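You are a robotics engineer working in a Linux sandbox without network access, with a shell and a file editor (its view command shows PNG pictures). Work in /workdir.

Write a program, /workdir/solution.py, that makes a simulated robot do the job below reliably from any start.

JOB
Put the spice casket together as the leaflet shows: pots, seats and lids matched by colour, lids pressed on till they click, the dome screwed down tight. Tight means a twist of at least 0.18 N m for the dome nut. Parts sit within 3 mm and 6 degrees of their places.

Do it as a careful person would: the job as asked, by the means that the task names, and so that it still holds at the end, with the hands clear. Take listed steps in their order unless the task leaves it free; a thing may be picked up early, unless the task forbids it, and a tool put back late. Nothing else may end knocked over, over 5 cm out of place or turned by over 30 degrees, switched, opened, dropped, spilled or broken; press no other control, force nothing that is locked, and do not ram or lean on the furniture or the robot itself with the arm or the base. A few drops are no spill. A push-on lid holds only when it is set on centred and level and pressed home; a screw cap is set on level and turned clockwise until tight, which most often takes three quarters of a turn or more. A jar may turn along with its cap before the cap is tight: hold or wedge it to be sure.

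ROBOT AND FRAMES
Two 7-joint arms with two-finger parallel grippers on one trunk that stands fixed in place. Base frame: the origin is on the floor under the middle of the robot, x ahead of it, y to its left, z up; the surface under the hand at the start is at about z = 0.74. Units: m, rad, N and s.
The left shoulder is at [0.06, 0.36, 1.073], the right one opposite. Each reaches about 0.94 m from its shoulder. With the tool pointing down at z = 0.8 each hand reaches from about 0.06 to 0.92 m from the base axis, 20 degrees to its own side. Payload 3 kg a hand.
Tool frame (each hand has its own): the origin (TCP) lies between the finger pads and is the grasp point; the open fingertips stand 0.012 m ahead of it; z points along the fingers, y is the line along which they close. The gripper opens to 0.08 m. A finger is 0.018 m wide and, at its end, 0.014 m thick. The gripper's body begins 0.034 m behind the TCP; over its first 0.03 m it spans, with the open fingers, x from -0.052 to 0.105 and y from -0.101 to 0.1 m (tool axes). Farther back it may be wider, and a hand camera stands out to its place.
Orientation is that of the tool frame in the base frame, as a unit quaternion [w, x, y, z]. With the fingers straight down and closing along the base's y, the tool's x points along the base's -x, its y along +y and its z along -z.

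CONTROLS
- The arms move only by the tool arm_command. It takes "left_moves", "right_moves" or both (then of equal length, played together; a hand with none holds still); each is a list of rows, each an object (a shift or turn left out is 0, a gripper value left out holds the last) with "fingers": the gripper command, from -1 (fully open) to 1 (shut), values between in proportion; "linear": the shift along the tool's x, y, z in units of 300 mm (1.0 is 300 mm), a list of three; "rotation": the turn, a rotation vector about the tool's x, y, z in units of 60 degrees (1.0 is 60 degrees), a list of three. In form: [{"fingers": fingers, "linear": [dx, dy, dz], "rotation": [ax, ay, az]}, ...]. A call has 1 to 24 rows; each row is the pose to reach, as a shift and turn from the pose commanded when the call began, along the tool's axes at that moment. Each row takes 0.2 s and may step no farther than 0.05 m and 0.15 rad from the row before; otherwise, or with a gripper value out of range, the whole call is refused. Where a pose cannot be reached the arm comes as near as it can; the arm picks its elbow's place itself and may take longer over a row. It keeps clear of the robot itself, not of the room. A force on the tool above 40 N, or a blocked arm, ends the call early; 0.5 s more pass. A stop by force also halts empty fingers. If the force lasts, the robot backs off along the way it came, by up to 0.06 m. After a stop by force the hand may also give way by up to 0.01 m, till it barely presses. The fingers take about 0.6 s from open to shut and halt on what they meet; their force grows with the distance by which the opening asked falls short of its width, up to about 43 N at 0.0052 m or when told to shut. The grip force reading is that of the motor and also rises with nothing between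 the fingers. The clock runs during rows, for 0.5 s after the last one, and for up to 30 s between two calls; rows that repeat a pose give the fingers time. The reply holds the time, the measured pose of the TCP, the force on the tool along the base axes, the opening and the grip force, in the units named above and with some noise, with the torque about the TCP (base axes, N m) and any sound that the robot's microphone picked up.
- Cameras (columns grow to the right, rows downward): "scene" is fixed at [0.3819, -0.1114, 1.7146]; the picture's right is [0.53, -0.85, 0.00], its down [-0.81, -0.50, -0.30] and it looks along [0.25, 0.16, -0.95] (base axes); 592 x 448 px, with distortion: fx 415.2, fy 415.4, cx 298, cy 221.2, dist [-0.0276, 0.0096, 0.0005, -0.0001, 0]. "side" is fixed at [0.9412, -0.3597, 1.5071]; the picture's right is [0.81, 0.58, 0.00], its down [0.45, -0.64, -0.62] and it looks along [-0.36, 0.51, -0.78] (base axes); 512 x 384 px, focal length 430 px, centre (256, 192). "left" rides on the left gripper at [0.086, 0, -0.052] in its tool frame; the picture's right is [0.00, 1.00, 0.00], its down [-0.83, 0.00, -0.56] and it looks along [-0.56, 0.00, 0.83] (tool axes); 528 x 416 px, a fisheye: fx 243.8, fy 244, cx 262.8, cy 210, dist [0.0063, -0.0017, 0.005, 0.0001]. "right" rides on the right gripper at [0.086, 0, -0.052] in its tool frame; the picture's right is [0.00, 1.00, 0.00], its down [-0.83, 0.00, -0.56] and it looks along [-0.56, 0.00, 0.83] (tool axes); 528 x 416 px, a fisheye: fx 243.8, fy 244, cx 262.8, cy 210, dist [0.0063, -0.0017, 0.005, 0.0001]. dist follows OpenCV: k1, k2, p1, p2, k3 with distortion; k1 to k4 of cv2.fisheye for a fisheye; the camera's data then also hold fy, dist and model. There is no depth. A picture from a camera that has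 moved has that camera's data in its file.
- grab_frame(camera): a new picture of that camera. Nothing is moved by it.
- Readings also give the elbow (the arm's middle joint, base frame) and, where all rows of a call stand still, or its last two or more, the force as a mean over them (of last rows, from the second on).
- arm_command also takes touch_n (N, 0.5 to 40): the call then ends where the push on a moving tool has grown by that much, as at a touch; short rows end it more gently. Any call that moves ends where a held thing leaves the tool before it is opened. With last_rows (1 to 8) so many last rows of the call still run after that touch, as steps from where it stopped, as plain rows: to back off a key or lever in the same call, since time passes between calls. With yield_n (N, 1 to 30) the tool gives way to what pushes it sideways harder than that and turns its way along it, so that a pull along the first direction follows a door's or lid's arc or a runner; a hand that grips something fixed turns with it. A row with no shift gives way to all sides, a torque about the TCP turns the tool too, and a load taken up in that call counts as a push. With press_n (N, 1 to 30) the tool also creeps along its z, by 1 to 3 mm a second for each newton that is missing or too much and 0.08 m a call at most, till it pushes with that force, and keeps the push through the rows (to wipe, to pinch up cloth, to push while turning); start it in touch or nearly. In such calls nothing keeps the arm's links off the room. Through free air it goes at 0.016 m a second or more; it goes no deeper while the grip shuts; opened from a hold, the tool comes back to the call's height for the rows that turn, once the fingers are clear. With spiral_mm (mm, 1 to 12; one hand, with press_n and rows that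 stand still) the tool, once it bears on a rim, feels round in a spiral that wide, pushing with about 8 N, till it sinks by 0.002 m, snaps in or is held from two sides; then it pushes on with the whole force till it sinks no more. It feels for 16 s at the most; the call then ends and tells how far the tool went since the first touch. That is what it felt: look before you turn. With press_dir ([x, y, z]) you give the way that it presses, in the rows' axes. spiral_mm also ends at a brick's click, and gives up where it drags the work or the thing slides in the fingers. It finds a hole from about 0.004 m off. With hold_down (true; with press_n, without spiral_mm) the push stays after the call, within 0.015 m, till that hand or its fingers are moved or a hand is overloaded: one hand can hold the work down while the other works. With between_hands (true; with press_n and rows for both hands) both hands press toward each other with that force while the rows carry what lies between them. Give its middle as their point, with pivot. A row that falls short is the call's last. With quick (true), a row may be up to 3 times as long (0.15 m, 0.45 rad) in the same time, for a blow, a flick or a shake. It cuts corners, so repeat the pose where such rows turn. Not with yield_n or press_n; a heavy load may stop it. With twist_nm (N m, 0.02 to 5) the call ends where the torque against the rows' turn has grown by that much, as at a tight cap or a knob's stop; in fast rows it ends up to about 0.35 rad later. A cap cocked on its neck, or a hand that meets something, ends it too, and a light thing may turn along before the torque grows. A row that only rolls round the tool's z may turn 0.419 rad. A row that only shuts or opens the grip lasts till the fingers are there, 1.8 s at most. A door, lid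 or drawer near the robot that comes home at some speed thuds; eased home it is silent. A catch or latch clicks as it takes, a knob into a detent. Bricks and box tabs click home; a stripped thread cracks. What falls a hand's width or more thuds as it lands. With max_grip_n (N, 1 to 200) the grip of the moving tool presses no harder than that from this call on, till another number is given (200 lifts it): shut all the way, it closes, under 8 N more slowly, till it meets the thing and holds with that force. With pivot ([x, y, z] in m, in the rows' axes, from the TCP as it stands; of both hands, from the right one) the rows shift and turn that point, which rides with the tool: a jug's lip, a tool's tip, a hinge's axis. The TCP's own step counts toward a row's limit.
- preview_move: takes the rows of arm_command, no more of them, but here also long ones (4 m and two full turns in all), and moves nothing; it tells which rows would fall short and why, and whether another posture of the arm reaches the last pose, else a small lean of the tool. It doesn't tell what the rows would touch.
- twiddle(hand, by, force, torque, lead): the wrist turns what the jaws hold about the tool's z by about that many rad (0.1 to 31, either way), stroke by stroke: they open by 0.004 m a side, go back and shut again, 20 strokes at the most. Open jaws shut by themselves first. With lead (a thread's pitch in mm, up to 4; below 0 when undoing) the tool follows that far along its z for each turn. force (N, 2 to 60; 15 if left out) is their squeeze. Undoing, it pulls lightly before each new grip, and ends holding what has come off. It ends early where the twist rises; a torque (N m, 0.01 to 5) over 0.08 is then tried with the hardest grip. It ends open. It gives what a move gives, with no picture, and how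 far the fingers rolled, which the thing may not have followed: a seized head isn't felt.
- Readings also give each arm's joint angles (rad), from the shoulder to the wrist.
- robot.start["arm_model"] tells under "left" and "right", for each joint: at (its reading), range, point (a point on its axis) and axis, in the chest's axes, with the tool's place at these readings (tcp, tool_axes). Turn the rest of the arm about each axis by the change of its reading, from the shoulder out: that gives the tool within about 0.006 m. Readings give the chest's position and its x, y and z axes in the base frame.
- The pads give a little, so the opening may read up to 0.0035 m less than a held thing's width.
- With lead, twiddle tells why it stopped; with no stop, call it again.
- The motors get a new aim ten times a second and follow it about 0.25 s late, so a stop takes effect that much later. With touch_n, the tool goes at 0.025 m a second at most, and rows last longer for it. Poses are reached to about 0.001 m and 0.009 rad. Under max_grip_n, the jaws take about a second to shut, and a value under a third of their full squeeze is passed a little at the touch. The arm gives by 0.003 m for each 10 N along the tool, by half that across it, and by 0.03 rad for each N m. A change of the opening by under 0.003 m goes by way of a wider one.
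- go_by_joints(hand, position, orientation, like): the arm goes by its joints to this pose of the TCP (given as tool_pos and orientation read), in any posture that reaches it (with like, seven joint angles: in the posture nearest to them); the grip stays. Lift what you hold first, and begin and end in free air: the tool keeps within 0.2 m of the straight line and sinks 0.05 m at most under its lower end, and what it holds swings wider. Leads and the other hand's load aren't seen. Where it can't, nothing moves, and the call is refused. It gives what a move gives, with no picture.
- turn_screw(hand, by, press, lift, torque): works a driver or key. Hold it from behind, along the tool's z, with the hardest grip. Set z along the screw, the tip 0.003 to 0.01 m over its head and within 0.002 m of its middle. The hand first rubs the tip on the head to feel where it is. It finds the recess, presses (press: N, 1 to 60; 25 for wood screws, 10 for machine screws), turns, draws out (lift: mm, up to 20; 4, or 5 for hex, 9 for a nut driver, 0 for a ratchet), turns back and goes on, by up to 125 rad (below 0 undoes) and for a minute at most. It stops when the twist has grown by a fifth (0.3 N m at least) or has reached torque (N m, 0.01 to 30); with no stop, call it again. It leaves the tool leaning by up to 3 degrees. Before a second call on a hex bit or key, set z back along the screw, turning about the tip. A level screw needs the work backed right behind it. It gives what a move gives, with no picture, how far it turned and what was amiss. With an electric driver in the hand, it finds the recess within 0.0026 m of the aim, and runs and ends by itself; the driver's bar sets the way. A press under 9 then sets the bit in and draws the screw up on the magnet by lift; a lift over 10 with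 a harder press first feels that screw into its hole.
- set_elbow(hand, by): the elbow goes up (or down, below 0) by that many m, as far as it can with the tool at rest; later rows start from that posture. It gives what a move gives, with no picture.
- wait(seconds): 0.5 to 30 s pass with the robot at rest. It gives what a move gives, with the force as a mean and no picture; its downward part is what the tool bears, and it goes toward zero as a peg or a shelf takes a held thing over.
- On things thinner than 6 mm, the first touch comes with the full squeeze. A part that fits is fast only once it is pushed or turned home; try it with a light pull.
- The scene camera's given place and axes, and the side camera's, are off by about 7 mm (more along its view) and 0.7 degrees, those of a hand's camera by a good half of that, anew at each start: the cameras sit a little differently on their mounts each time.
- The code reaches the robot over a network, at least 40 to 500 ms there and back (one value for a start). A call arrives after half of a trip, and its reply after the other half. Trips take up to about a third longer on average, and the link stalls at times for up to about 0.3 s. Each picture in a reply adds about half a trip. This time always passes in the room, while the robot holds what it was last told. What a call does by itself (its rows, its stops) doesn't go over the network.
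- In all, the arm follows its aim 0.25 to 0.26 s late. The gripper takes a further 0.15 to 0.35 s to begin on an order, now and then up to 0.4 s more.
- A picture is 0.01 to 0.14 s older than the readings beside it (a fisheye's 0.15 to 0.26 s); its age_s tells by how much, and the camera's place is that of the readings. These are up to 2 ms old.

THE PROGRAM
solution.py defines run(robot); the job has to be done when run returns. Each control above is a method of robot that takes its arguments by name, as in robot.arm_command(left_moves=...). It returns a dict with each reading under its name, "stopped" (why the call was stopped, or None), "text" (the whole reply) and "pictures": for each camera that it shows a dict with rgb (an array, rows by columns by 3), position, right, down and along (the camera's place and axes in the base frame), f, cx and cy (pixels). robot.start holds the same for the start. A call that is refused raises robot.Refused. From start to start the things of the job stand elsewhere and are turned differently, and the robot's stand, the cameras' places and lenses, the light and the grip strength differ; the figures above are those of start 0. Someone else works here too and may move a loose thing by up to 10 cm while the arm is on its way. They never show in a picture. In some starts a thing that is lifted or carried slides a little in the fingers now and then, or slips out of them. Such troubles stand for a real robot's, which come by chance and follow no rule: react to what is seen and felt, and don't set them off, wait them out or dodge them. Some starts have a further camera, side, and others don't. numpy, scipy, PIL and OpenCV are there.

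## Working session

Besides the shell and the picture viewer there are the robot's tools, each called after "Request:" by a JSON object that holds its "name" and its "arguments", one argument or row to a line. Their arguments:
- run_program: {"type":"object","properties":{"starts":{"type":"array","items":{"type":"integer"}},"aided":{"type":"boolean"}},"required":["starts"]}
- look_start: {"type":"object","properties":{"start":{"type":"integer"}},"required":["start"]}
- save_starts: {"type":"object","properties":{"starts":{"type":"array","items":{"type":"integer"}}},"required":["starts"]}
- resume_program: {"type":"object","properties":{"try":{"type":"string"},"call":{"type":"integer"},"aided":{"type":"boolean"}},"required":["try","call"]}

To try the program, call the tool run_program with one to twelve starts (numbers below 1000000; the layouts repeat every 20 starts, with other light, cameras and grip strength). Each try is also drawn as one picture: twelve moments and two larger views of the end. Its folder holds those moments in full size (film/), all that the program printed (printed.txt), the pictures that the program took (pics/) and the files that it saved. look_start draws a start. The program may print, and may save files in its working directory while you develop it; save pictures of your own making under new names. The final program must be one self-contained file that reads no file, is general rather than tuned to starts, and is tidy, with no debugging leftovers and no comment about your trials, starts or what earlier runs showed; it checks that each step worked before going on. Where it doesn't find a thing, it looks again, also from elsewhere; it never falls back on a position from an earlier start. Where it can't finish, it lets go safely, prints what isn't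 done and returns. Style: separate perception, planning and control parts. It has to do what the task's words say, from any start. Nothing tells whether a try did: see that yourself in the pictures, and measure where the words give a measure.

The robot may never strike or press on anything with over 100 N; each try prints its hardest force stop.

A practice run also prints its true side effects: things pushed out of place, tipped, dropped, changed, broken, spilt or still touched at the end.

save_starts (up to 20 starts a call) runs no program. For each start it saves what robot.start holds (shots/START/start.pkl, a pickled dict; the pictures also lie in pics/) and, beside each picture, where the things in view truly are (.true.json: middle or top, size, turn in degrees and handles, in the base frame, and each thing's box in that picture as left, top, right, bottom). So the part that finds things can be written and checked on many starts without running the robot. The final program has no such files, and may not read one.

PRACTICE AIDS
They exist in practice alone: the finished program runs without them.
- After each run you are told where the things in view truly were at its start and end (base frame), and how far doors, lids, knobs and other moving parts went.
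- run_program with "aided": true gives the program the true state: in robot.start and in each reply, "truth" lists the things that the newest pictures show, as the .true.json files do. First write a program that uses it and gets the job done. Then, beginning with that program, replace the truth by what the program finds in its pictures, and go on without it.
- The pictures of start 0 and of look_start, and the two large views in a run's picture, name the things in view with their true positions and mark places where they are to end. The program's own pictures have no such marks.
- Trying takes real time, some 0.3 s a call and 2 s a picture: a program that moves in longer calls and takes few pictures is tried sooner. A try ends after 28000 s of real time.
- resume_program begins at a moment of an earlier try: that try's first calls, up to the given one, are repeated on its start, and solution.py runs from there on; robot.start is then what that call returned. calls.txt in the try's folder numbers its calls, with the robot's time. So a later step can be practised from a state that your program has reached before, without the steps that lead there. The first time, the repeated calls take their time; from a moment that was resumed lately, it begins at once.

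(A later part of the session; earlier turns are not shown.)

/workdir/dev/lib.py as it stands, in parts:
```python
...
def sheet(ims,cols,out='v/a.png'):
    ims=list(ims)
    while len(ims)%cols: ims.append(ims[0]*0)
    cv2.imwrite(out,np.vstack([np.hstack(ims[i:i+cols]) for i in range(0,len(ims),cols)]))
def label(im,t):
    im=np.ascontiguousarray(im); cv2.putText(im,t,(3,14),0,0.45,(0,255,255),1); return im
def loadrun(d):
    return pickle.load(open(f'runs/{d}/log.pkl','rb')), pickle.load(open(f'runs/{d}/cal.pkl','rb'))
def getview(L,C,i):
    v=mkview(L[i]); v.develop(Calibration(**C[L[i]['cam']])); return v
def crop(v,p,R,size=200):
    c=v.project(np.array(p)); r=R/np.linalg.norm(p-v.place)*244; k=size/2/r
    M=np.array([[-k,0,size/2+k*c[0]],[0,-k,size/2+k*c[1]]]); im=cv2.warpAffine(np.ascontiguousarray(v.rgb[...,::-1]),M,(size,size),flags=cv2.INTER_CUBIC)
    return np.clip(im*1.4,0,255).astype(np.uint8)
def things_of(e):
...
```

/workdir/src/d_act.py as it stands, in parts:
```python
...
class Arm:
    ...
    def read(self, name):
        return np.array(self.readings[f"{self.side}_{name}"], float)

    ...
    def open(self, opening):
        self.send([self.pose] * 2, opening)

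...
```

```bash
cd /workdir; export OMP_NUM_THREADS=1; cat > /tmp/q.py <<'E'
exec(open('/workdir/dev/lib.py').read())
ims=[]
def show(d,name,n0,count,R,near=True):
    L,C=loadrun(d); c=[]
    for i,e in enumerate(L):
        T=things_of(e)
        if e['n']>=n0 and name in T: c.append((np.linalg.norm(T[name].true_mid-e['pic']['position']) if near else i,i))
    for dist,i in sorted(c)[:count]:
        T=things_of(L[i]); ims.append(label(crop(getview(L,C,i),T[name].true_mid,R,230),f'{d[-2:]} {i} t{T[name].true_tilt} d{np.linalg.norm(T[name].true_mid-L[i]["pic"]["position"]):.2f}'))
    while len(ims)%6: ims.append(ims[0]*0)
show('017_start85','white pot',90,6,0.04,False)
show('017_start92','dome',640,6,0.13)
show('017_start88','green lid',275,6,0.10)
sheet(ims,6)
E
python /tmp/q.py; grep "DROP" runs/017_start92/log.txt runs/017_start88/log.txt; grep -B3 "DROP dome" runs/017_start92/log.txt | cut -c1-200;  grep -B3 "DROP green lid" runs/017_start88/log.txt | cut -c1-200
```

```text
runs/017_start92/log.txt: 248.7 DROP green pot
runs/017_start92/log.txt: 464.0 DROP green lid
runs/017_start92/log.txt: 538.1 DROP white lid
runs/017_start92/log.txt: 580.2 DROP blue lid
runs/017_start92/log.txt:1218.1 DROP dome
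runs/017_start88/log.txt: 170.1 DROP blue pot
runs/017_start88/log.txt: 410.3 DROP green lid
1210.8   #581 l 2r [0. 0. 0.] [0 0 0] {'max_grip_n': 200.0} -> [719.8 442.6 839.8] F [-0.6, 1.1, 0.0] Tz -0.01 w 28.6 41.5 q [ 2.4  0.7  0.9 -3.4] 
1214.8   #583 l 12r [-155.5   56.  -110.9] [ 0  0 -1]  -> [581.4 346.5 949.6] F [0.8, 0.7, -2.7] Tz 0.0 w 28.6 42.6 q [ 2.   0.3  0.8 -3. ] 
1218.1   #584 l 12r [-206.9   71.3    7. ] [ 0  0 -1]  -> [404.7 220.2 941.2] F [0.7, -0.7, 0.5] Tz 0.0 w 49.6 0.0 q [ 2.3 -0.5  0.7 -2.1] 
1218.1 DROP dome
 405.1   #273 l 6r [ 0.   0.4 27.7] [0 0 0] {'touch_n': 5.0} -> [731.    9.4 776.1] F [0.2, -0.5, 0.6] Tz 0.01 w 26.7 0.0 q [ 0.1 -0.1  0.9  1.7] 
 406.4   #274 l 2r [0. 0. 0.] [0 0 0] {'max_grip_n': 200.0} -> [731.1   9.5 776.2] F [0.6, 0.8, -0.1] Tz 0.01 w 12.7 26.7 q [ 0.1 -0.1  0.9  1.7] 
 410.3   #276 l 15r [-163.6   64.6 -126.1] [0 0 1]  -> [733.5 185.5 901.8] F [0.2, 0.2, 0.1] Tz 0.0 w 33.0 0.0 q [ 0.1 -0.1  0.9  1.5] 
 410.3 DROP green lid
```

View /workdir/v/a.png

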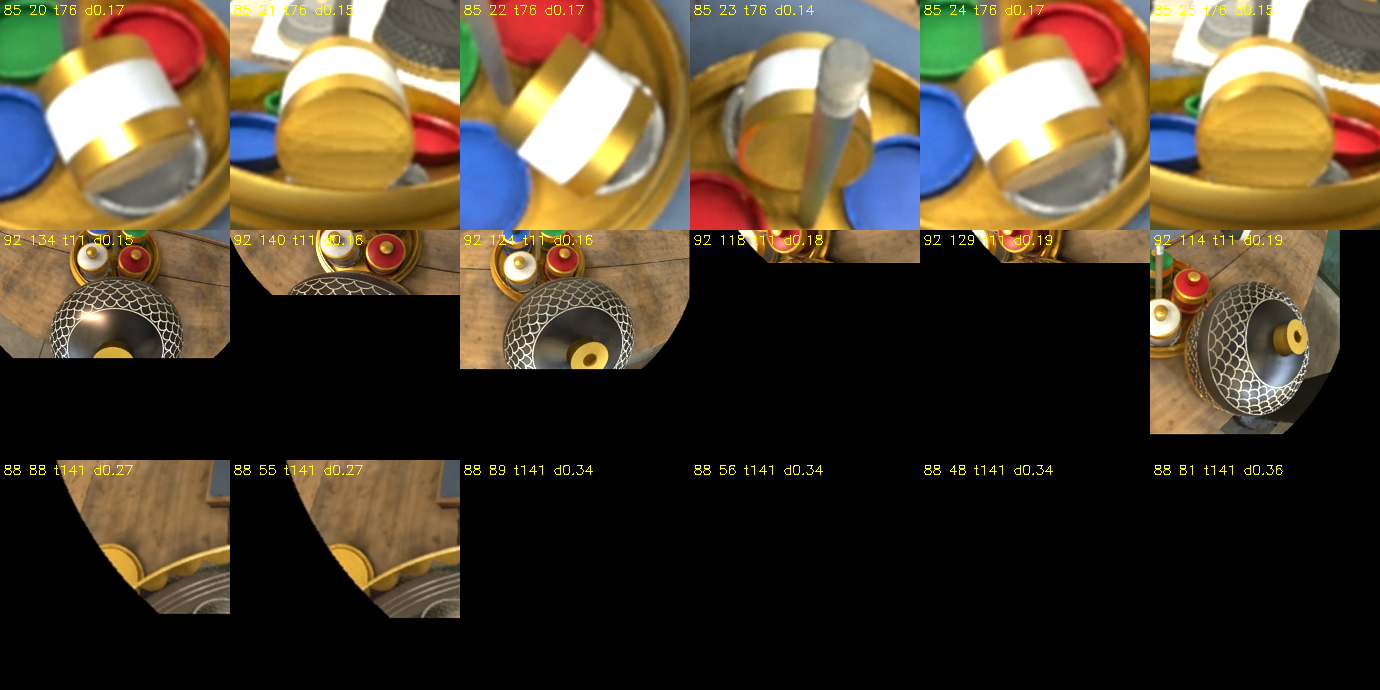

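```bash
cd /workdir; grep -n "STOP" runs/017_start74/log.txt | grep -v "as was asked" | cut -c1-260; n=$(grep -n "STOP" runs/017_start74/log.txt | grep -v "as was asked" | head -1 | cut -d: -f1); sed -n "$((n-9)),$((n+4))p" runs/017_start74/log.txt | cut -c1-190 | sed 's/ q \[[^]]*\]//'; echo; grep -B22 -A3 "does not come free" runs/017_start89/log.txt | cut -c1-215 | sed 's/ q \[[^]]*\]//'
```

```text
59: 134.4   #84 l 5r [ 11.2 -28.4 -24.9] [0 0 0]  -> [669.4 180.4 874.3] F [-0.4, -0.2, 0.8] Tz -0.02 w 27.5 0.0 q [ 0.2 -0.2  0.8 -0.8]  STOP the force on the tool passed its limit at 40 N (the readings
457: 864.4   #426 l 23r [0. 0. 0.] [ 0  0 52] {'twist_nm': 0.3, 'press_n': 10.0} -> [669.6 187.4 866.6] F [-1.3, 0.2, 0.2] Tz -0.13 w 27.1 30.5 q [ 0.3 -0.3  0.7 -1.2]  STOP the torque grew by the amount asked; the commanded pose is n
 119.6   #74 r 21r [185.2 449.6 -13.8] [-31 -16 123]  -> [ 398.3 -498.1 1081.1] F [-0.5, 0.6, -0.2] Tz -0.01 w 80.1 0.0 
 124.5   #76 l 16r [-300.1 -316.   185.4] [ 0  0 67]  -> [699.3 184.1 894.5] F [0.5, -0.1, -0.2] Tz -0.02 w 21.1 0.0 
 125.7   #78 picture 17
 125.7 SEE dish [700.5 180.9 807. ] tilt 0.0 sup 0.93 | err [-0.5 -0.1 -0. ] true tilt 0 (#78)
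 127.6   #79 l 3r [-3.9 -0.3 27. ] [0 0 0]  -> [701.7 179.6 867.3] F [-0.5, 0.0, -0.2] Tz -0.04 w 21.1 0.1 
 128.7   #80 l 2r [ 1.7 -0.6 -0.4] [0 0 0]  -> [700.  180.6 867.5] F [0.6, 0.1, -0.3] Tz 0.0 w 21.1 0.2 
 130.6   #81 l 6r [-0.   0.7 27.8] [0 0 0] {'touch_n': 5.0} -> [700.8 180.9 840.1] F [-1.2, -0.8, 0.0] Tz 0.0 w 21.1 0.0 
 132.2   #82 l 2r [0. 0. 0.] [0 0 0] {'max_grip_n': 200.0} -> [700.6 180.8 840. ] F [-0.1, -1.0, 0.5] Tz -0.04 w 7.4 31.5 
 132.2 ASIDE
 134.4   #84 l 5r [ 11.2 -28.4 -24.9] [0 0 0]  -> [669.4 180.4 874.3] F [-0.4, -0.2, 0.8] Tz -0.02 w 27.5 0.0  STOP the force on the tool passed its limit at 40 N (th
 134.4 DROP dish
 134.4 PRINT trouble: dropped on purpose dish
 135.9   #85 l 2r [0. 0. 0.] [0 0 0]  -> [669.4 180.7 874.3] F [0.5, 0.6, 0.9] Tz 0.0 w 40.6 0.1 
 137.2   #86 l 3r [  0.3  -0.1 -50. ] [0 0 0]  -> [670.3 180.3 923.2] F [-0.8, 0.3, 0.2] Tz -0.02 w 40.6 0.0 

 780.8   #452 picture 71
 780.8 SEE nut [479.9  43.4 755. ] tilt 0.0 sup 0.81 | err [-0.1  0.4  0. ] true tilt 0 (#452)
 783.3   #453 l 3r [ 0.2  1.4 26.7] [0 0 0]  -> [479.3  43.1 783.4] F [0.2, 0.4, 0.1] Tz 0.0 w 39.9 0.1 
 785.3   #454 l 6r [-0.7  0.3 28.1] [0 0 0] {'touch_n': 5.0} -> [480.4  43.2 754.9] F [0.9, 0.1, -0.2] Tz 0.0 w 39.9 0.1 
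 786.9   #455 l 2r [0. 0. 0.] [0 0 0] {'max_grip_n': 200.0} -> [480.3  43.3 755.1] F [-0.8, 0.3, -0.4] Tz 0.0 w 27.2 32.2 
 791.3   #457 l 16r [-139.2  154.2 -166.8] [0 0 0]  -> [621.4 198.4 922.5] F [0.9, 0.4, -1.0] Tz 0.0 w 27.2 32.5 
 792.5   #459 picture 72
 792.5 GRIP nut [615.9 198.5 926.3] tilt 1.4 sup 0.57 | err [-5.1  0.5  3.3] true tilt 0 (#459) moved [ 5.   0.2 -3.8] [0.  1.5 0. ] foot [ 5.8  0.1 12. ] pitch -1.5
 792.5 SEE dish [615.8 197.1 807. ] tilt 0.0 sup 0.85 | err [-1.2  0.1  0. ] true tilt 0 (#459)
 792.5 LOWER nut offset [0. 0. 0.]
 795.7   #461 l 4r [ 0.  -1.5 28.5] [ 0 -1  0]  -> [621.4 195.8 894.1] F [0.0, 0.5, -0.4] Tz -0.01 w 27.2 32.3 
 796.9   #462 l 2r [ 0.4  1.2 16. ] [0 0 0]  -> [621.1 196.2 878.5] F [-1.1, -0.6, -0.4] Tz 0.0 w 27.2 32.1 
 798.1   #463 l 2r [-0.2  0.8  0.4] [0 0 0]  -> [620.7 197.  878.4] F [0.4, 0.3, -0.4] Tz -0.03 w 27.2 32.2 
 799.4   #464 l 6r [ 0.4 -0.  15.2] [0 0 0] {'touch_n': 4.0} -> [620.8 197.  877. ] F [-0.5, -0.7, -0.8] Tz -0.03 w 27.2 32.1  STOP the force on the tool changed by as much as was asked; the 
 799.4 HEIGHT 13.9
 800.7   #465 l 4r [ 0.3 -0.   9.2] [0 0 0] {'touch_n': 7.0} -> [620.3 198.  876.8] F [0.0, 0.2, -0.4] Tz 0.0 w 27.0 32.3  STOP the force on the tool changed by as much as was asked; the c
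 800.7 HEIGHT 13.7
 808.1   #466 l 2r [0. 0. 0.] [0 0 0] {'press_n': 8.0, 'spiral_mm': 4.0} -> [617.9 196.4 874.1] F [1.7, -1.5, -0.6] Tz -0.01 w 26.9 31.9 the left tool went since the first touch: [-0.0031, -0
 808.1 HEIGHT 10.9
 809.4   #467 l 8r [ -0.8   0.  -21. ] [0 0 0] {'touch_n': 7.0} -> [618.  196.7 874.3] F [0.1, -0.7, -1.0] Tz 0.01 w 26.9 31.8  STOP the force on the tool changed by as much as was asked; the
 810.8   #468 l 2r [0. 0. 0.] [0 0 0]  -> [618.  196.8 874.1] F [0.8, 0.1, 0.4] Tz 0.01 w 40.0 0.1 
 812.0   #469 l 2r [ -1.1   0.  -30. ] [0 0 0]  -> [617.8 196.6 904.3] F [-1.1, 0.0, -0.1] Tz 0.0 w 40.0 0.0 
 812.0 PRINT trouble: the nut does not come free
 813.2   #471 picture 73
 813.2 FITTED nut [616.1 197.  874.7] tilt 0.0 sup 0.71 | err [0.1 0.  0.7] true tilt 0 (#471) off home [ 0.3 -0.1  8. ]
 813.2 FITTED nut [616.1 197.  874.7] tilt 0.0 sup 0.71 | err [0.1 0.  0.7] true tilt 0 (#471) off home [ 0.3 -0.1  8. ]
```

```bash
cd /workdir; wc -l src/*.py dev/tail.py; cat mk.sh; ls runs | tail -30
```

```text
  268 src/a_head.py
  325 src/b_see.py
  174 src/b_sef.py
  179 src/b_seg.py
  372 src/c_plan.py
  545 src/d_act.py
   85 dev/tail.py
 1948 total
#!/bin/bash
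cd /workdir
if [ "$1" = final ]; then cat src/*.py > solution.py; else cat src/*.py dev/tail.py | sed "s/^#OPTS/_DROP = {}; _DROPFROM = 0; _OFFSET = 0; _MAXCLOCK = 2500; _MAXPICS = 170; $1/" > solution.py; fi
python -m py_compile solution.py && wc -l solution.py; rm -rf __pycache__
014_start65
014_start66
015_start67
015_start68
015_start69
015_start70
015_start71
015_start72
016_start73
016_start74
016_start75
016_start76
016_start77
016_start78
016_start79
016_start80
016_start81
016_start86
016_start87
016_start92
017_start74
017_start82
017_start83
017_start84
017_start85
017_start88
017_start89
017_start90
017_start91
017_start92
```

```bash
cd /workdir; cat src/a_head.py src/b_see.py
```

```text
"""Assemble the spice casket: pots into their seats, lids onto the pots, dome on, nut tight.

The file has four parts: the shapes of the kit and the hand, perception, planning and control.
Lengths are in metres and angles in radians unless a name or a comment says otherwise.
"""
import copy
from dataclasses import dataclass
from itertools import chain
from typing import NamedTuple

import cv2
import numpy as np
from scipy import ndimage
from scipy.spatial import cKDTree
from scipy.spatial.transform import Rotation

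# ======================================================================================
# Geometry: helpers, the kit's shapes and the hand's shape
# ======================================================================================

UP = np.array([0.0, 0.0, 1.0])
WOOD, BOARD, BRASS, RED, GREEN, BLUE, WHITE, GREY, MIRROR = range(9)
COLOURS = {"red": RED, "green": GREEN, "blue": BLUE, "white": WHITE}


def unit(v):
    v = np.asarray(v, float)
    return v / (np.linalg.norm(v, axis=-1, keepdims=True) + 1e-12)


def turn(rotation_vector):
    return Rotation.from_rotvec(rotation_vector).as_matrix()


def rotvec(matrix):
    return Rotation.from_matrix(matrix).as_rotvec()


def unwound(matrices):
    """Rotation vectors for a path of rotations; they go on growing past half a turn."""
    quats = Rotation.from_matrix(matrices).as_quat(canonical=True)
    quats[1:] *= np.cumprod(np.sign((quats[1:] * quats[:-1]).sum(1)))[:, None]
    return unit(quats[:, :3]) * 2 * np.arctan2(np.linalg.norm(quats[:, :3], axis=1), quats[:, 3])[:, None]


def swing(a, b):
    """The shortest rotation that takes direction a to direction b."""
    normal = np.cross(a, b)
    sine = np.linalg.norm(normal)
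    if sine < 1e-9:
        normal = np.cross(a, np.eye(3)[np.argmin(np.abs(a))])
    return turn(unit(normal) * np.arctan2(sine, a @ b))


def angle_between(a, b):
    return np.arccos(np.clip(a @ b, -1, 1))


def heading(angle):
    """The level unit vector (or vectors) at this angle from the base's x."""
    return np.stack([np.cos(angle), np.sin(angle), np.zeros_like(angle, float)], -1)


def bearing(v):
    return np.arctan2(v[..., 1], v[..., 0])


def wrap(angle):
    return (angle + np.pi) % (2 * np.pi) - np.pi


def ramp(x, zero, one):
    return np.clip((x - zero) / (one - zero), 0, 1)


def level_grid(low, high, step):
    x, y = np.meshgrid(np.arange(low[0], high[0], step), np.arange(low[1], high[1], step), indexing="ij")
    return np.stack([x, y, np.zeros_like(x)], -1)


class Piece:
    """A surface of revolution; each row is (radius mm, height mm, material up to the next row)."""

    def __init__(self, rows):
        rows = np.array(rows, float)
        self.r, self.z = rows[:, 0] / 1000, rows[:, 1] / 1000
        self.material = rows[:-1, 2].astype(int)
        self.offset = np.zeros(3)
        self.middle = UP * (self.z.min() + self.z.max()) / 2
        self.extent = np.hypot(self.r, self.z - self.middle[2]).max()

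    def shifted(self, offset):
        piece = copy.copy(self)
        piece.offset, piece.middle = self.offset + offset, self.middle + offset
        return piece


def pot_piece(paint):
    return Piece([(0, 0.3, BRASS), (21.8, 0.3, BRASS), (21.8, 9.8, paint), (21.8, 27.7, BRASS), (22, 38, BRASS),
                  (19.3, 38, BRASS), (19.3, 2, BRASS), (0, 2, BRASS)])


def lid_piece(paint):
    return Piece([(0, 0.7, BRASS), (18.4, 0.7, BRASS), (19, 6.3, BRASS), (22, 6.3, BRASS), (22, 7.8, BRASS),
                  (20, 8.4, paint), (5.7, 9.3, MIRROR), (6.8, 20.3, BRASS), (4.4, 22.2, BRASS), (0, 23, BRASS)])


def seat_piece(paint):
    return Piece([(25, 4.6, paint), (25.4, 12.1, paint), (23, 12.1, paint), (23, 5, paint), (0, 5, paint)])


DISH_PIECE = Piece([(0, 0.8, BRASS), (76.6, 0.8, BRASS), (77, 10.2, BRASS), (70, 10.2, BRASS), (69.8, 21.5, BRASS),
                    (67.5, 22, BRASS), (67.5, 4.6, BRASS), (0, 4.6, BRASS)])
POST_PIECE = Piece([(3.9, 4.6, MIRROR), (3.9, 100, GREY), (3.9, 109, GREY), (3, 110, GREY), (0, 110, GREY)])
DOME_PIECE = Piece([(72, 0.4, BRASS), (76.8, 0.4, BRASS), (76.8, 3, GREY), (75, 38.7, GREY), (70.3, 50.8, GREY),
                    (58.2, 61.2, GREY), (41.5, 67.5, GREY), (14.3, 71.6, BRASS), (13.3, 87, BRASS), (15, 87.2, BRASS),
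                    (15.1, 89, BRASS), (5, 89, MIRROR), (5, 72, MIRROR)])
NUT_PIECE = Piece([(0, 0.2, BRASS), (9.4, 0.2, BRASS), (10, 3, BRASS), (13.9, 5.8, BRASS), (13.6, 18.3, BRASS),
                   (3, 24, BRASS), (3.9, 26.2, BRASS), (0, 30, BRASS)])

SEAT_ANGLE = {"red": 0.0, "green": np.pi / 2, "blue": np.pi, "white": -np.pi / 2}
SEAT_CIRCLE = 0.040
SEAT_FLOOR = 0.005      # a seated pot's foot over the dish's foot
LID_HOME = 0.032        # a home lid's foot over its pot's foot
DOME_HOME = 0.0105      # the seated dome's foot over the dish's foot
POST_TOP = 0.110
NUT_HOME = 0.0997       # the tight nut's foot over the dish's foot
THREAD_PITCH = 0.00125
THREAD_ANGLE = 38.0     # from the top of the thread to the tight nut
BOARD_THICKNESS = 0.012
BOARD_RIM = 0.005       # the wooden rim round the board's blue top
TABLE = 0.74            # each arm's heights are shifted so that the table, as it sees it, lies here

POTS, LIDS = ([f"{colour} {kind}" for colour in COLOURS] for kind in ("pot", "lid"))
STEPS = [POTS, LIDS, ["dome"], ["nut"]]
PARTS = ["dish", "dome", *POTS, *LIDS, "nut"]


def seat_offset(colour):
    return SEAT_CIRCLE * heading(SEAT_ANGLE[colour])


def home_offset(name):
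    """Where a part's foot belongs, in the dish's frame."""
    colour, _, kind = name.rpartition(" ")
    height = {"pot": SEAT_FLOOR, "lid": SEAT_FLOOR + LID_HOME, "dome": DOME_HOME, "nut": NUT_HOME, "post": 0}[kind]
    return UP * height + (seat_offset(colour) if colour else 0)


def pieces_of(kind, colour):
    if kind == "dish":
        return [DISH_PIECE, POST_PIECE] + [seat_piece(COLOURS[c]).shifted(seat_offset(c)) for c in COLOURS]
    if kind in ("pot", "lid"):
        return [(pot_piece if kind == "pot" else lid_piece)(COLOURS[colour])]
    return [{"dome": DOME_PIECE, "nut": NUT_PIECE, "post": POST_PIECE}[kind]]


class Thing:
    """A part of the kit at a pose: `foot` is the middle of its underside, `axes` its frame."""

    def __init__(self, name, foot=(0, 0, 0), axes=np.eye(3)):
        self.name = name
        self.colour, _, self.kind = name.rpartition(" ")
        self.pieces = pieces_of(self.kind, self.colour)
        self.radius = max(p.r.max() for p in self.pieces)
        self.height = max(p.z.max() for p in self.pieces)
        self.foot, self.axes = np.array(foot, float), axes
        self.covered = False    # true of the dish once the dome is on it
        self.support = 0.0      # the share of its outline that the pictures bore out
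        self.span = 0.0         # its width between the fingers, while it is held

    def at(self, foot, axes=None):
        moved = copy.copy(self)
        moved.foot, moved.axes = np.array(foot, float), self.axes if axes is None else axes
        return moved

    def centred(self, middle, axes):
        return self.at(middle - axes[:, 2] * self.height / 2, axes)

    def point(self, local):
        return self.foot + np.asarray(local) @ self.axes.T

    @property
    def axis(self):
        return self.axes[:, 2]

    @property
    def middle(self):
        return self.foot + self.axis * self.height / 2

    @property
    def tilt(self):
        return angle_between(self.axis, UP)

    def upright(self, foot):
        return self.at(foot, swing(self.axis, UP) @ self.axes)

    def surface(self, step=0.004):
        """Points spread over the whole surface."""
        points = []
        for piece in self.pieces:
            along = np.r_[0, np.cumsum(np.hypot(np.diff(piece.r), np.diff(piece.z)))]
            for s in np.union1d(along, np.arange(0, along[-1], step)):
                r, z = np.interp(s, along, piece.r), np.interp(s, along, piece.z)
                ring = heading(np.linspace(0, 2 * np.pi, 2 + int(2 * np.pi * r / step), endpoint=False))
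                points.append(piece.offset + r * ring + z * UP)
        return self.point(np.vstack(points))


def apart(a, b):
    return np.linalg.norm(a.middle - b.middle)


def alike(a, b):
    """Whether two sightings of a thing agree."""
    return apart(a, b) < 0.006 and angle_between(a.axis, b.axis) < 0.2


class Pose(NamedTuple):
    """A pose of a tool, or an array of them. A `grip` is a held thing, given in the tool's frame."""
    place: np.ndarray
    axes: np.ndarray

    def raised(self, height):
        return Pose(self.place + UP * height, self.axes)

    def shifted(self, local):
        return Pose(self.place + self.axes @ np.asarray(local, float), self.axes)

    def turned(self, rotation, pivot):
        return Pose(pivot + rotation @ (self.place - pivot), rotation @ self.axes)

    def grip_on(self, thing):
        return thing.at((thing.foot - self.place) @ self.axes, self.axes.T @ thing.axes)

    def carrying(self, grip):
        return grip.at(self.place + self.axes @ grip.foot, self.axes @ grip.axes)

    def each(self):
        return [Pose(*pose) for pose in zip(*self)]


def hand_axes(yaw, pitch):
    """Fingers down and camera toward the robot, then pitched (camera down) and turned about the vertical."""
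    return turn(np.multiply.outer(yaw, UP)) @ turn([0, -pitch, 0]) @ np.diag([-1.0, 1.0, -1.0])


CAMERA_PLACE = np.array([0.086, 0.0, -0.052])      # in the tool's frame
CAMERA_ALONG = unit([-0.5627, 0.0, 0.8266])
FULL_OPENING = 0.08


def finger_boxes(opening):
    """Both fingers as boxes (lowest corner, highest corner) in the tool's frame."""
    half = opening / 2
    one = [((-0.009, half, -0.012), (0.009, half + 0.0145, 0.012)),
           ((-0.010, half + 0.008, -0.021), (0.010, half + 0.023, -0.010)),
           ((-0.011, half + 0.014, -0.036), (0.011, half + 0.030, -0.019))]
    other = [((lo[0], -hi[1], lo[2]), (hi[0], -lo[1], hi[2])) for lo, hi in one]
    return np.array(one + other)


BODY_BOXES = np.array([((-0.021, -0.102, -0.060), (0.021, 0.102, -0.034)),      # palm
                       ((-0.032, -0.102, -0.105), (0.032, 0.102, -0.055)),
                       ((-0.053, -0.017, -0.085), (-0.028, 0.017, -0.044)),     # plug box
                       ((0.025, -0.008, -0.103), (0.085, 0.008, -0.075)),       # camera stalk
                       ((0.074, -0.018, -0.090), (0.110, 0.018, -0.048)),       # camera
                       ((-0.060, -0.060, -0.270), (0.060, 0.060, -0.100))])     # wrist


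# ======================================================================================
# Perception
# ======================================================================================

class View:
    """One picture of a hand's fisheye camera, with its pose and its maps of materials."""

    def __init__(self, picture, tool_pose, opening):
        self.rgb = np.asarray(picture["rgb"])
        u, _, vt = np.linalg.svd(np.column_stack([picture["right"], picture["down"], picture["along"]]))
        self.given_place, self.given_axes = np.array(picture["position"], float), u @ vt
        self.place, self.axes = self.given_place, self.given_axes
        self.focal = np.array([picture["f"], picture.get("fy", picture["f"])])
        self.centre = np.array([picture["cx"], picture["cy"]])
        self.bend = np.r_[np.asarray(picture["dist"], float)[3::-1], 1.0]
        self.given_pose = self.tool_pose = tool_pose
        self.opening = opening
        self.open = self._open_pixels()
        self.maps = None

    def develop(self, calibration):
        """Correct the camera's pose and sort the pixels into materials."""
        self.place = self.given_place + self.given_axes @ calibration.mount[:3]
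        self.axes = self.given_axes @ turn(calibration.mount[3:])
        self.place, self.tool_pose = self.place - UP * calibration.rise, self.given_pose.raised(-calibration.rise)
        self.open = self._open_pixels()
        self.maps = material_maps(self.rgb, calibration.board_rgb)
        return self

    def _image_radius(self, angle):
        return angle * np.polyval(self.bend, angle * angle)

    def project(self, points):
        q = (points - self.place) @ self.axes
        r = np.hypot(q[..., 0], q[..., 1]) + 1e-12
        scale = self._image_radius(np.minimum(np.arctan2(r, q[..., 2]), 1.6)) / r
        return q[..., :2] * scale[..., None] * self.focal + self.centre

    def camera_rays(self, pixels):
        m = (pixels - self.centre) / self.focal
        r = np.hypot(m[..., 0], m[..., 1]) + 1e-12
        angle = r
        for _ in range(6):
            angle = angle * r / self._image_radius(angle)
        return np.concatenate([m * (np.sin(angle) / r)[..., None], np.cos(angle)[..., None]], -1)

    def _open_pixels(self):
        """The pixels that show the room: inside the lens's circle and not covered by the hand."""
        mask = np.zeros(self.rgb.shape[:2], np.uint8)
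        cv2.circle(mask, tuple(int(c) for c in self.centre), int(1.1 * self.focal[0]), 1, -1)
        mask[:3] = mask[-3:] = mask[:, :3] = mask[:, -3:] = 0
        place, axes = self.tool_pose
        lattice = np.stack(np.meshgrid(*[np.linspace(0, 1, 4)] * 3), -1).reshape(-1, 3)
        palm = [((-0.021, y, -0.07), (0.023, y + 0.026, -0.033)) for y in np.arange(-0.104, 0.1, 0.026)]
        for lo, hi in np.r_[finger_boxes(self.opening), palm]:
            pixels = self.project(place + (lo + lattice * (hi - lo)) @ axes.T)
            cv2.fillConvexPoly(mask, cv2.convexHull(pixels.round().astype(np.int32)), 0)
        return cv2.erode(mask, np.ones((5, 5), np.uint8)) > 0

    @staticmethod
    def pick(image, pixels):
        """An image's values at the pixels nearest to these places."""
        return image[np.clip(pixels[..., 1] + 0.5, 0, image.shape[0] - 1).astype(int),
                     np.clip(pixels[..., 0] + 0.5, 0, image.shape[1] - 1).astype(int)]

    def shows(self, pixels):
        return self.pick(self.open, pixels)

    def materials(self, pixels):
        """How much each pixel looks like each material, from 0 to 1."""
        return self.pick(self.maps, pixels) / np.float32(255)

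    @staticmethod
    def along(image, pixels):
        """An image's values at a two-dimensional array of places between the pixels."""
        pixels = pixels.astype(np.float32)
        return cv2.remap(image, pixels[..., 0], pixels[..., 1], cv2.INTER_LINEAR).astype(np.float32)


def material_maps(rgb, board_rgb):
    """Sort pixels by hue and saturation; the blue board's colour stands for the light and the camera."""
    level = np.log(rgb / board_rgb + 0.1).astype(np.float32)
    redness, blueness = level[..., 0] - level[..., 1] - 0.155, level[..., 2] - level[..., 1] + 0.19
    light = level.mean(-1)
    hue, saturation = np.degrees(np.arctan2(blueness, redness)), np.hypot(redness, blueness)

    def near(red, blue, inner, outer):
        return ramp(np.hypot(redness - red, blueness - blue), outer, inner)

    def vivid(middle, spread, weak, strong):
        return ramp(np.abs((hue - middle + 180) % 360 - 180), spread + 12, spread - 12) * ramp(saturation, weak, strong)

    maps = {WOOD: near(0.175, -0.24, 0.06, 0.12) * ramp(light, -0.55, -0.35),
            BOARD: near(-0.155, 0.19, 0.06, 0.13) * ramp(light, -0.8, -0.55),
            BRASS: vivid(-72, 36, 0.36, 0.62),
            RED: vivid(3, 38, 0.25, 0.7),
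            GREEN: vivid(-145, 38, 0.15, 0.55),
            BLUE: vivid(125, 50, 0.29, 0.55),
            WHITE: near(0, 0, 0.07, 0.2) * ramp(light, -0.5, -0.15),
            GREY: near(0.03, -0.05, 0.1, 0.22),
            MIRROR: np.zeros_like(light)}
    return (255 * np.stack([maps[m] for m in sorted(maps)], -1)).astype(np.uint8)


def board_colour(views):
    """The board's colour in this camera: of the two commonest tints, wood and board, the bluer one."""
    pixels = np.vstack([v.rgb[v.open][::5] for v in views]).astype(float)
    level = np.log(pixels + 8)
    tint = level[:, [0, 2]] - level[:, [1]]
    edges = np.arange(-1, 1.001, 0.01)
    counts = ndimage.gaussian_filter(np.histogram2d(*tint.T, bins=(edges, edges))[0], 2.5)
    with_wood = counts * np.roll(counts, (-33, 43), (0, 1))
    peak = edges[list(np.unravel_index(with_wood.argmax(), counts.shape))]
    return np.median(pixels[np.linalg.norm(tint - peak, axis=1) < 0.06], 0)


# ---------------------------------------------------------------- camera mount from the pictures

def keypoints(view):
    grey = cv2.createCLAHE(2.0, (4, 4)).apply(cv2.cvtColor(view.rgb, cv2.COLOR_RGB2GRAY))
    sift = cv2.SIFT_create(1500, contrastThreshold=0.015, enable_precise_upscale=True)
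    points, words = sift.detectAndCompute(grey, view.open.astype(np.uint8))
    return view.camera_rays(np.array([k.pt for k in points])), np.sqrt(words / (words.sum(1, keepdims=True) + 1e-6))


def match_features(views):
    """For each feature that two pictures share: the pictures' numbers and its ray in each camera."""
    found = [keypoints(v) for v in views]
    matches = []
    for i, (rays_i, words_i) in enumerate(found):
        for j, (rays_j, words_j) in enumerate(found[:i]):
            likeness = words_i @ words_j.T
            best = likeness.argmax(1)
            distance = np.sqrt(np.maximum(2 - 2 * np.partition(likeness, -2, axis=1)[:, -2:], 0))
            sure = (distance[:, 1] < 0.82 * distance[:, 0]) & (likeness.argmax(0)[best] == np.arange(len(best)))
            matches.append((np.full(sure.sum(), i), np.full(sure.sum(), j), rays_i[sure], rays_j[best[sure]]))
    return [np.concatenate(column) for column in zip(*matches)]


@dataclass
class Calibration:
    mount: np.ndarray       # the camera's shift and turn on its mount, in its own axes
    rise: float             # how much higher than TABLE this arm finds the table
    board_rgb: np.ndarray


def calibrate(views):
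    """Find the mount that makes rays to the same features meet; each picture gets a little slack."""
    i, j, rays_i, rays_j = match_features(views)
    given_axes, given_places = np.array([v.given_axes for v in views]), np.array([v.given_place for v in views])
    stiffness = np.r_[np.full(6, 0.01), np.tile(np.repeat([1.5e-4, 3e-4], 3), len(views))] ** -2.0
    unknown, each = np.zeros(len(stiffness)), np.arange(len(i))
    for gate in (20, 12, 8, 5, 3, 2, 1.5, 1.2, 1, 1, 1):
        errors = unknown[:6] + unknown[6:].reshape(-1, 6)
        axes = given_axes @ turn(errors[:, 3:])
        places = given_places + np.einsum("nij,nj->ni", given_axes, errors[:, :3])
        a, b = np.einsum("nij,nj->ni", axes[i], rays_i), np.einsum("nij,nj->ni", axes[j], rays_j)
        base, normal, cosine = places[j] - places[i], np.cross(a, b), (a * b).sum(1)
        to_pixels = views[0].focal[0] / np.sqrt((np.cross(a, base) ** 2 + np.cross(b, base) ** 2).sum(1))
        miss = (normal * base).sum(1) * to_pixels
        depth = ((base * a).sum(1) - cosine * (base * b).sum(1)) / (1 - cosine ** 2 + 1e-9)
        points = places[i] + a * depth[:, None]
        good = (np.abs(miss) < gate) & (depth > 0.08) & (depth < 1) & (points[:, 2] > TABLE - 0.15)
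        slope = np.zeros((len(i), len(views), 2, 3))
        slope[each, i] = np.stack([-normal, np.cross(a, np.cross(b, base))], 1) @ axes[i]
        slope[each, j] = np.stack([normal, np.cross(b, np.cross(base, a))], 1) @ axes[j]
        slope = np.c_[slope.sum(1).reshape(-1, 6), slope.reshape(len(i), -1)] * to_pixels[:, None]
        weight = good / (1 + (3 * miss / gate) ** 2) / 0.4 ** 2
        unknown -= np.linalg.solve((slope.T * weight) @ slope + np.diag(stiffness),
                                   (slope.T * weight) @ miss + stiffness * unknown)
    heights = np.sort(points[good & (cosine < 0.97), 2])
    crowd = np.searchsorted(heights, heights + 0.003) - np.arange(len(heights))
    table = np.median(heights[crowd.argmax():crowd.argmax() + crowd.max()])
    return Calibration(unknown[:6], table - TABLE, board_colour(views))


# ---------------------------------------------------------------- fitting a shape to the pictures

def cast(things, origin, rays):
    """The distance to the first surface that each ray meets, and its material (-1 for none)."""
    depth, material = np.full(len(rays), np.inf), np.full(len(rays), -1)
    for thing in things:
        local_origin, local_rays = (origin - thing.foot) @ thing.axes, rays @ thing.axes
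        for piece in thing.pieces:
            to_middle = piece.middle - local_origin
            near = np.flatnonzero((local_rays @ to_middle) ** 2 > to_middle @ to_middle - 1.01 * piece.extent ** 2)
            if not len(near):
                continue
            (x, y, z), (dx, dy, dz) = local_origin - piece.offset, local_rays[near].T[:, :, None]
            dr, dh = np.diff(piece.r), np.diff(piece.z)
            # Along a segment, at the fraction s, the ray's point lies at (px + s qx, py + s qy).
            t0, t1 = (piece.z[:-1] - z) / (dz + 1e-12), dh / (dz + 1e-12)
            px, py, qx, qy = x + t0 * dx, y + t0 * dy, t1 * dx, t1 * dy
            a, b = qx * qx + qy * qy - dr * dr, px * qx + py * qy - piece.r[:-1] * dr
            with np.errstate(invalid="ignore", divide="ignore"):
                root = np.sqrt(b * b - a * (px * px + py * py - piece.r[:-1] ** 2))
                s = np.stack([(-b - root) / a, (-b + root) / a])
            t = t0 + s * t1
            t = np.where((s >= 0) & (s <= 1) & (t > 0), t, np.inf).min(0)
            segment, first = t.argmin(1), t.min(1)
            closer = first < depth[near]
            depth[near[closer]], material[near[closer]] = first[closer], piece.material[segment[closer]]
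    return depth, material


def contour_points(thing, eye, spacing):
    """Points and tangents on the thing's circles and on its silhouette lines as seen from `eye`."""
    points, tangents = [], []
    for piece in thing.pieces:
        for r, z in zip(piece.r, piece.z):
            count = min(int(2 * np.pi * r / spacing), 60)
            ring = heading(np.linspace(0, 2 * np.pi, count, endpoint=False) + 0.1)
            points.append(piece.offset + r * ring + z * UP)
            tangents.append(ring[:, [1, 0, 2]] * [-1, 1, 0])
        local_eye = (eye - thing.foot) @ thing.axes - piece.offset
        for r, z, dr, dz in zip(piece.r, piece.z, np.diff(piece.r), np.diff(piece.z)):
            cosine = (r + dr / dz * (local_eye[2] - z)) / np.hypot(*local_eye[:2]) if dz else 1
            count = min(int(np.hypot(dr, dz) / spacing + 0.5), 12)
            if abs(cosine) < 1 and count:
                s = (np.arange(count)[:, None] + 0.5) / count
                for side in heading(bearing(local_eye) + np.arccos(cosine) * np.array([-1, 1])):
                    points.append(piece.offset + (r + s * dr) * side + (z + s * dz) * UP)
                    tangents.append(np.tile(dr * side + dz * UP, (count, 1)))
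    return thing.point(np.vstack(points)), np.vstack(tangents) @ thing.axes.T


def match_edges(thing, view, others, search):
    """Find the thing's visible borders between materials in a picture, within `search` pixels.

    Borders that the other things would show anyway are left out. Returns each border point, its normal (pixels per metre), how far along the normal the picture
    shows that border (pixels), and how clear it is there (0 to 1).
    """
    pixel = np.linalg.norm(thing.middle - view.place) / view.focal[0]
    points, tangents = contour_points(thing, view.place, 3.5 * pixel)
    shown = view.shows(view.project(points))
    sight = points[shown] - view.place
    distance = np.linalg.norm(sight, axis=1)
    across = unit(np.cross(sight, tangents[shown])) * distance[:, None] / view.focal[0]

    def both_sides(things, pixels):
        rays = unit(np.vstack([sight - pixels * across, sight + pixels * across]))
        return (result.reshape(2, -1) for result in cast(things, view.place, rays))

    depth, material = both_sides([thing], 0.01)
    border = (material[0] != material[1]) & (depth.min(0) > distance - 0.002)
    sight, distance, across = sight[border], distance[border], across[border]
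    (own_depth, own), (other_depth, other) = both_sides([thing], 1.4), both_sides(others, 1.4)
    material = np.where(own_depth < other_depth, own, other)
    border = ((material[0] != material[1]) & (other_depth.min(0) > distance - 0.001)
              & ((material >= 0) & (material != MIRROR)).any(0) & (material != other).any(0))
    points, across, material = view.place + sight[border], across[border], material[:, border]
    if not len(points):
        return np.zeros((0, 3)), np.zeros((0, 3)), np.zeros(0), np.zeros(0)

    offsets = np.arange(-search - 3, search + 3.25, 0.5)
    middle = view.project(points)
    lines = middle[:, None] + offsets[:, None] * (view.project(points + across) - middle)[:, None]
    maps, each = view.along(view.maps, lines) / 255, np.arange(len(points))
    side = maps[each, :, material[1]] - maps[each, :, material[0]]
    step = (side[:, 9:-3] - side[:, 3:-9]) * view.shows(lines[:, 9:-3]) * view.shows(lines[:, 3:-9])
    best = (step * np.exp(-0.7 * (offsets[6:-6] / search) ** 2)).argmax(1)
    clarity = np.clip(step[each, best], 0, 1)

    # The border lies halfway between the colours on its two sides.
    window = best[:, None] + 6 + np.arange(-4, 5)
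    colours = view.along(view.rgb, lines)[each[:, None], window]
    colours -= 0.7 * colours.mean(-1, keepdims=True)
    change = colours[:, -2:].mean(1) - colours[:, :2].mean(1)
    rise = np.maximum(np.einsum("nkc,nc->nk", np.diff(colours, axis=1), change), 1e-6) ** 2
    shift = (rise * (offsets[window[:, :-1]] + 0.25)).sum(1) / rise.sum(1)
    return points, across / (across ** 2).sum(1, keepdims=True), shift, clarity


def patches(thing, view, others):
    """Points that fill the thing's picture and a margin round it, and its material at each (-1 beside it)."""
    sight = thing.middle - view.place
    disc = level_grid((-1, -1), (1.01, 1.01), 1 / 8).reshape(-1, 3)
    disc = disc[np.linalg.norm(disc, axis=1) <= 1] * (np.hypot(thing.radius, thing.height / 2) + 0.006)
    rays = unit(sight + disc @ swing(UP, unit(sight)).T)
    depth, material = cast([thing], view.place, rays)
    depth = np.where(material < 0, np.linalg.norm(sight), depth)
    seen = (cast(others, view.place, rays)[0] > depth) & (material != MIRROR)
    return view.place + rays[seen] * depth[seen, None], material[seen]


def wrong_colour(thing, views, others):
    """Whether the pictures clearly show another paint than the thing's own where its paint should be."""
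    paint, amounts = COLOURS[thing.colour], 0
    for view in views:
        points, material = patches(thing, view, others)
        pixels = view.project(points[material == paint])
        amounts += view.materials(pixels[view.shows(pixels)]).sum(0)
    return amounts[list(COLOURS.values())].max() > 2 * amounts[paint] + 8


FREE = np.array([0.02, 0.02, 0.01, 0.4, 0.4, 0.4])
STANDING = np.array([0.02, 0.02, 1e-6, 1e-6, 1e-6, 0.4])
IN_PLACE = np.array([0.001, 0.001, 1e-6, 1e-6, 1e-6, 1e-6])
IN_HAND = np.array([0.003, 0.0003, 0.003, 0.01, 0.1, 0.01])


def fit(thing, views, others=(), freedom=FREE, frame=np.eye(3), searches=(7, 4, 2.5, 2.5)):
    """Move the thing until its borders lie on those in the pictures.

    `freedom` says how far it may be expected to shift along and turn about the axes of `frame`.
    """
    others = [o for o in others if o.name != thing.name]
    moved = np.zeros(6)
    for search in searches:
        points, normals, shift, clarity = map(np.concatenate, zip(*(match_edges(thing, v, others, search)
                                                                    for v in views)))
        slope = np.c_[normals @ frame, np.cross(points - thing.middle, normals) @ frame]
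        step = np.zeros(6)
        for scale in np.geomspace(search, max(0.5, search / 5), 6):
            weight = ramp(clarity, 0.15, 0.6) / (1 + ((shift - slope @ step) / scale) ** 2) ** 2
            step = np.linalg.solve((slope.T * weight) @ slope + np.diag(freedom ** -2.0),
                                   (slope.T * weight) @ shift - moved / freedom ** 2)
        moved += step
        thing = thing.centred(thing.middle + frame @ step[:3], turn(frame @ step[3:]) @ thing.axes)
        thing.support = np.sum((clarity > 0.3) & (np.abs(shift - slope @ step) < 1.2)) / (len(shift) + 10)
    if thing.colour and wrong_colour(thing, views, others):
        thing.support = 0.0
    return thing
```

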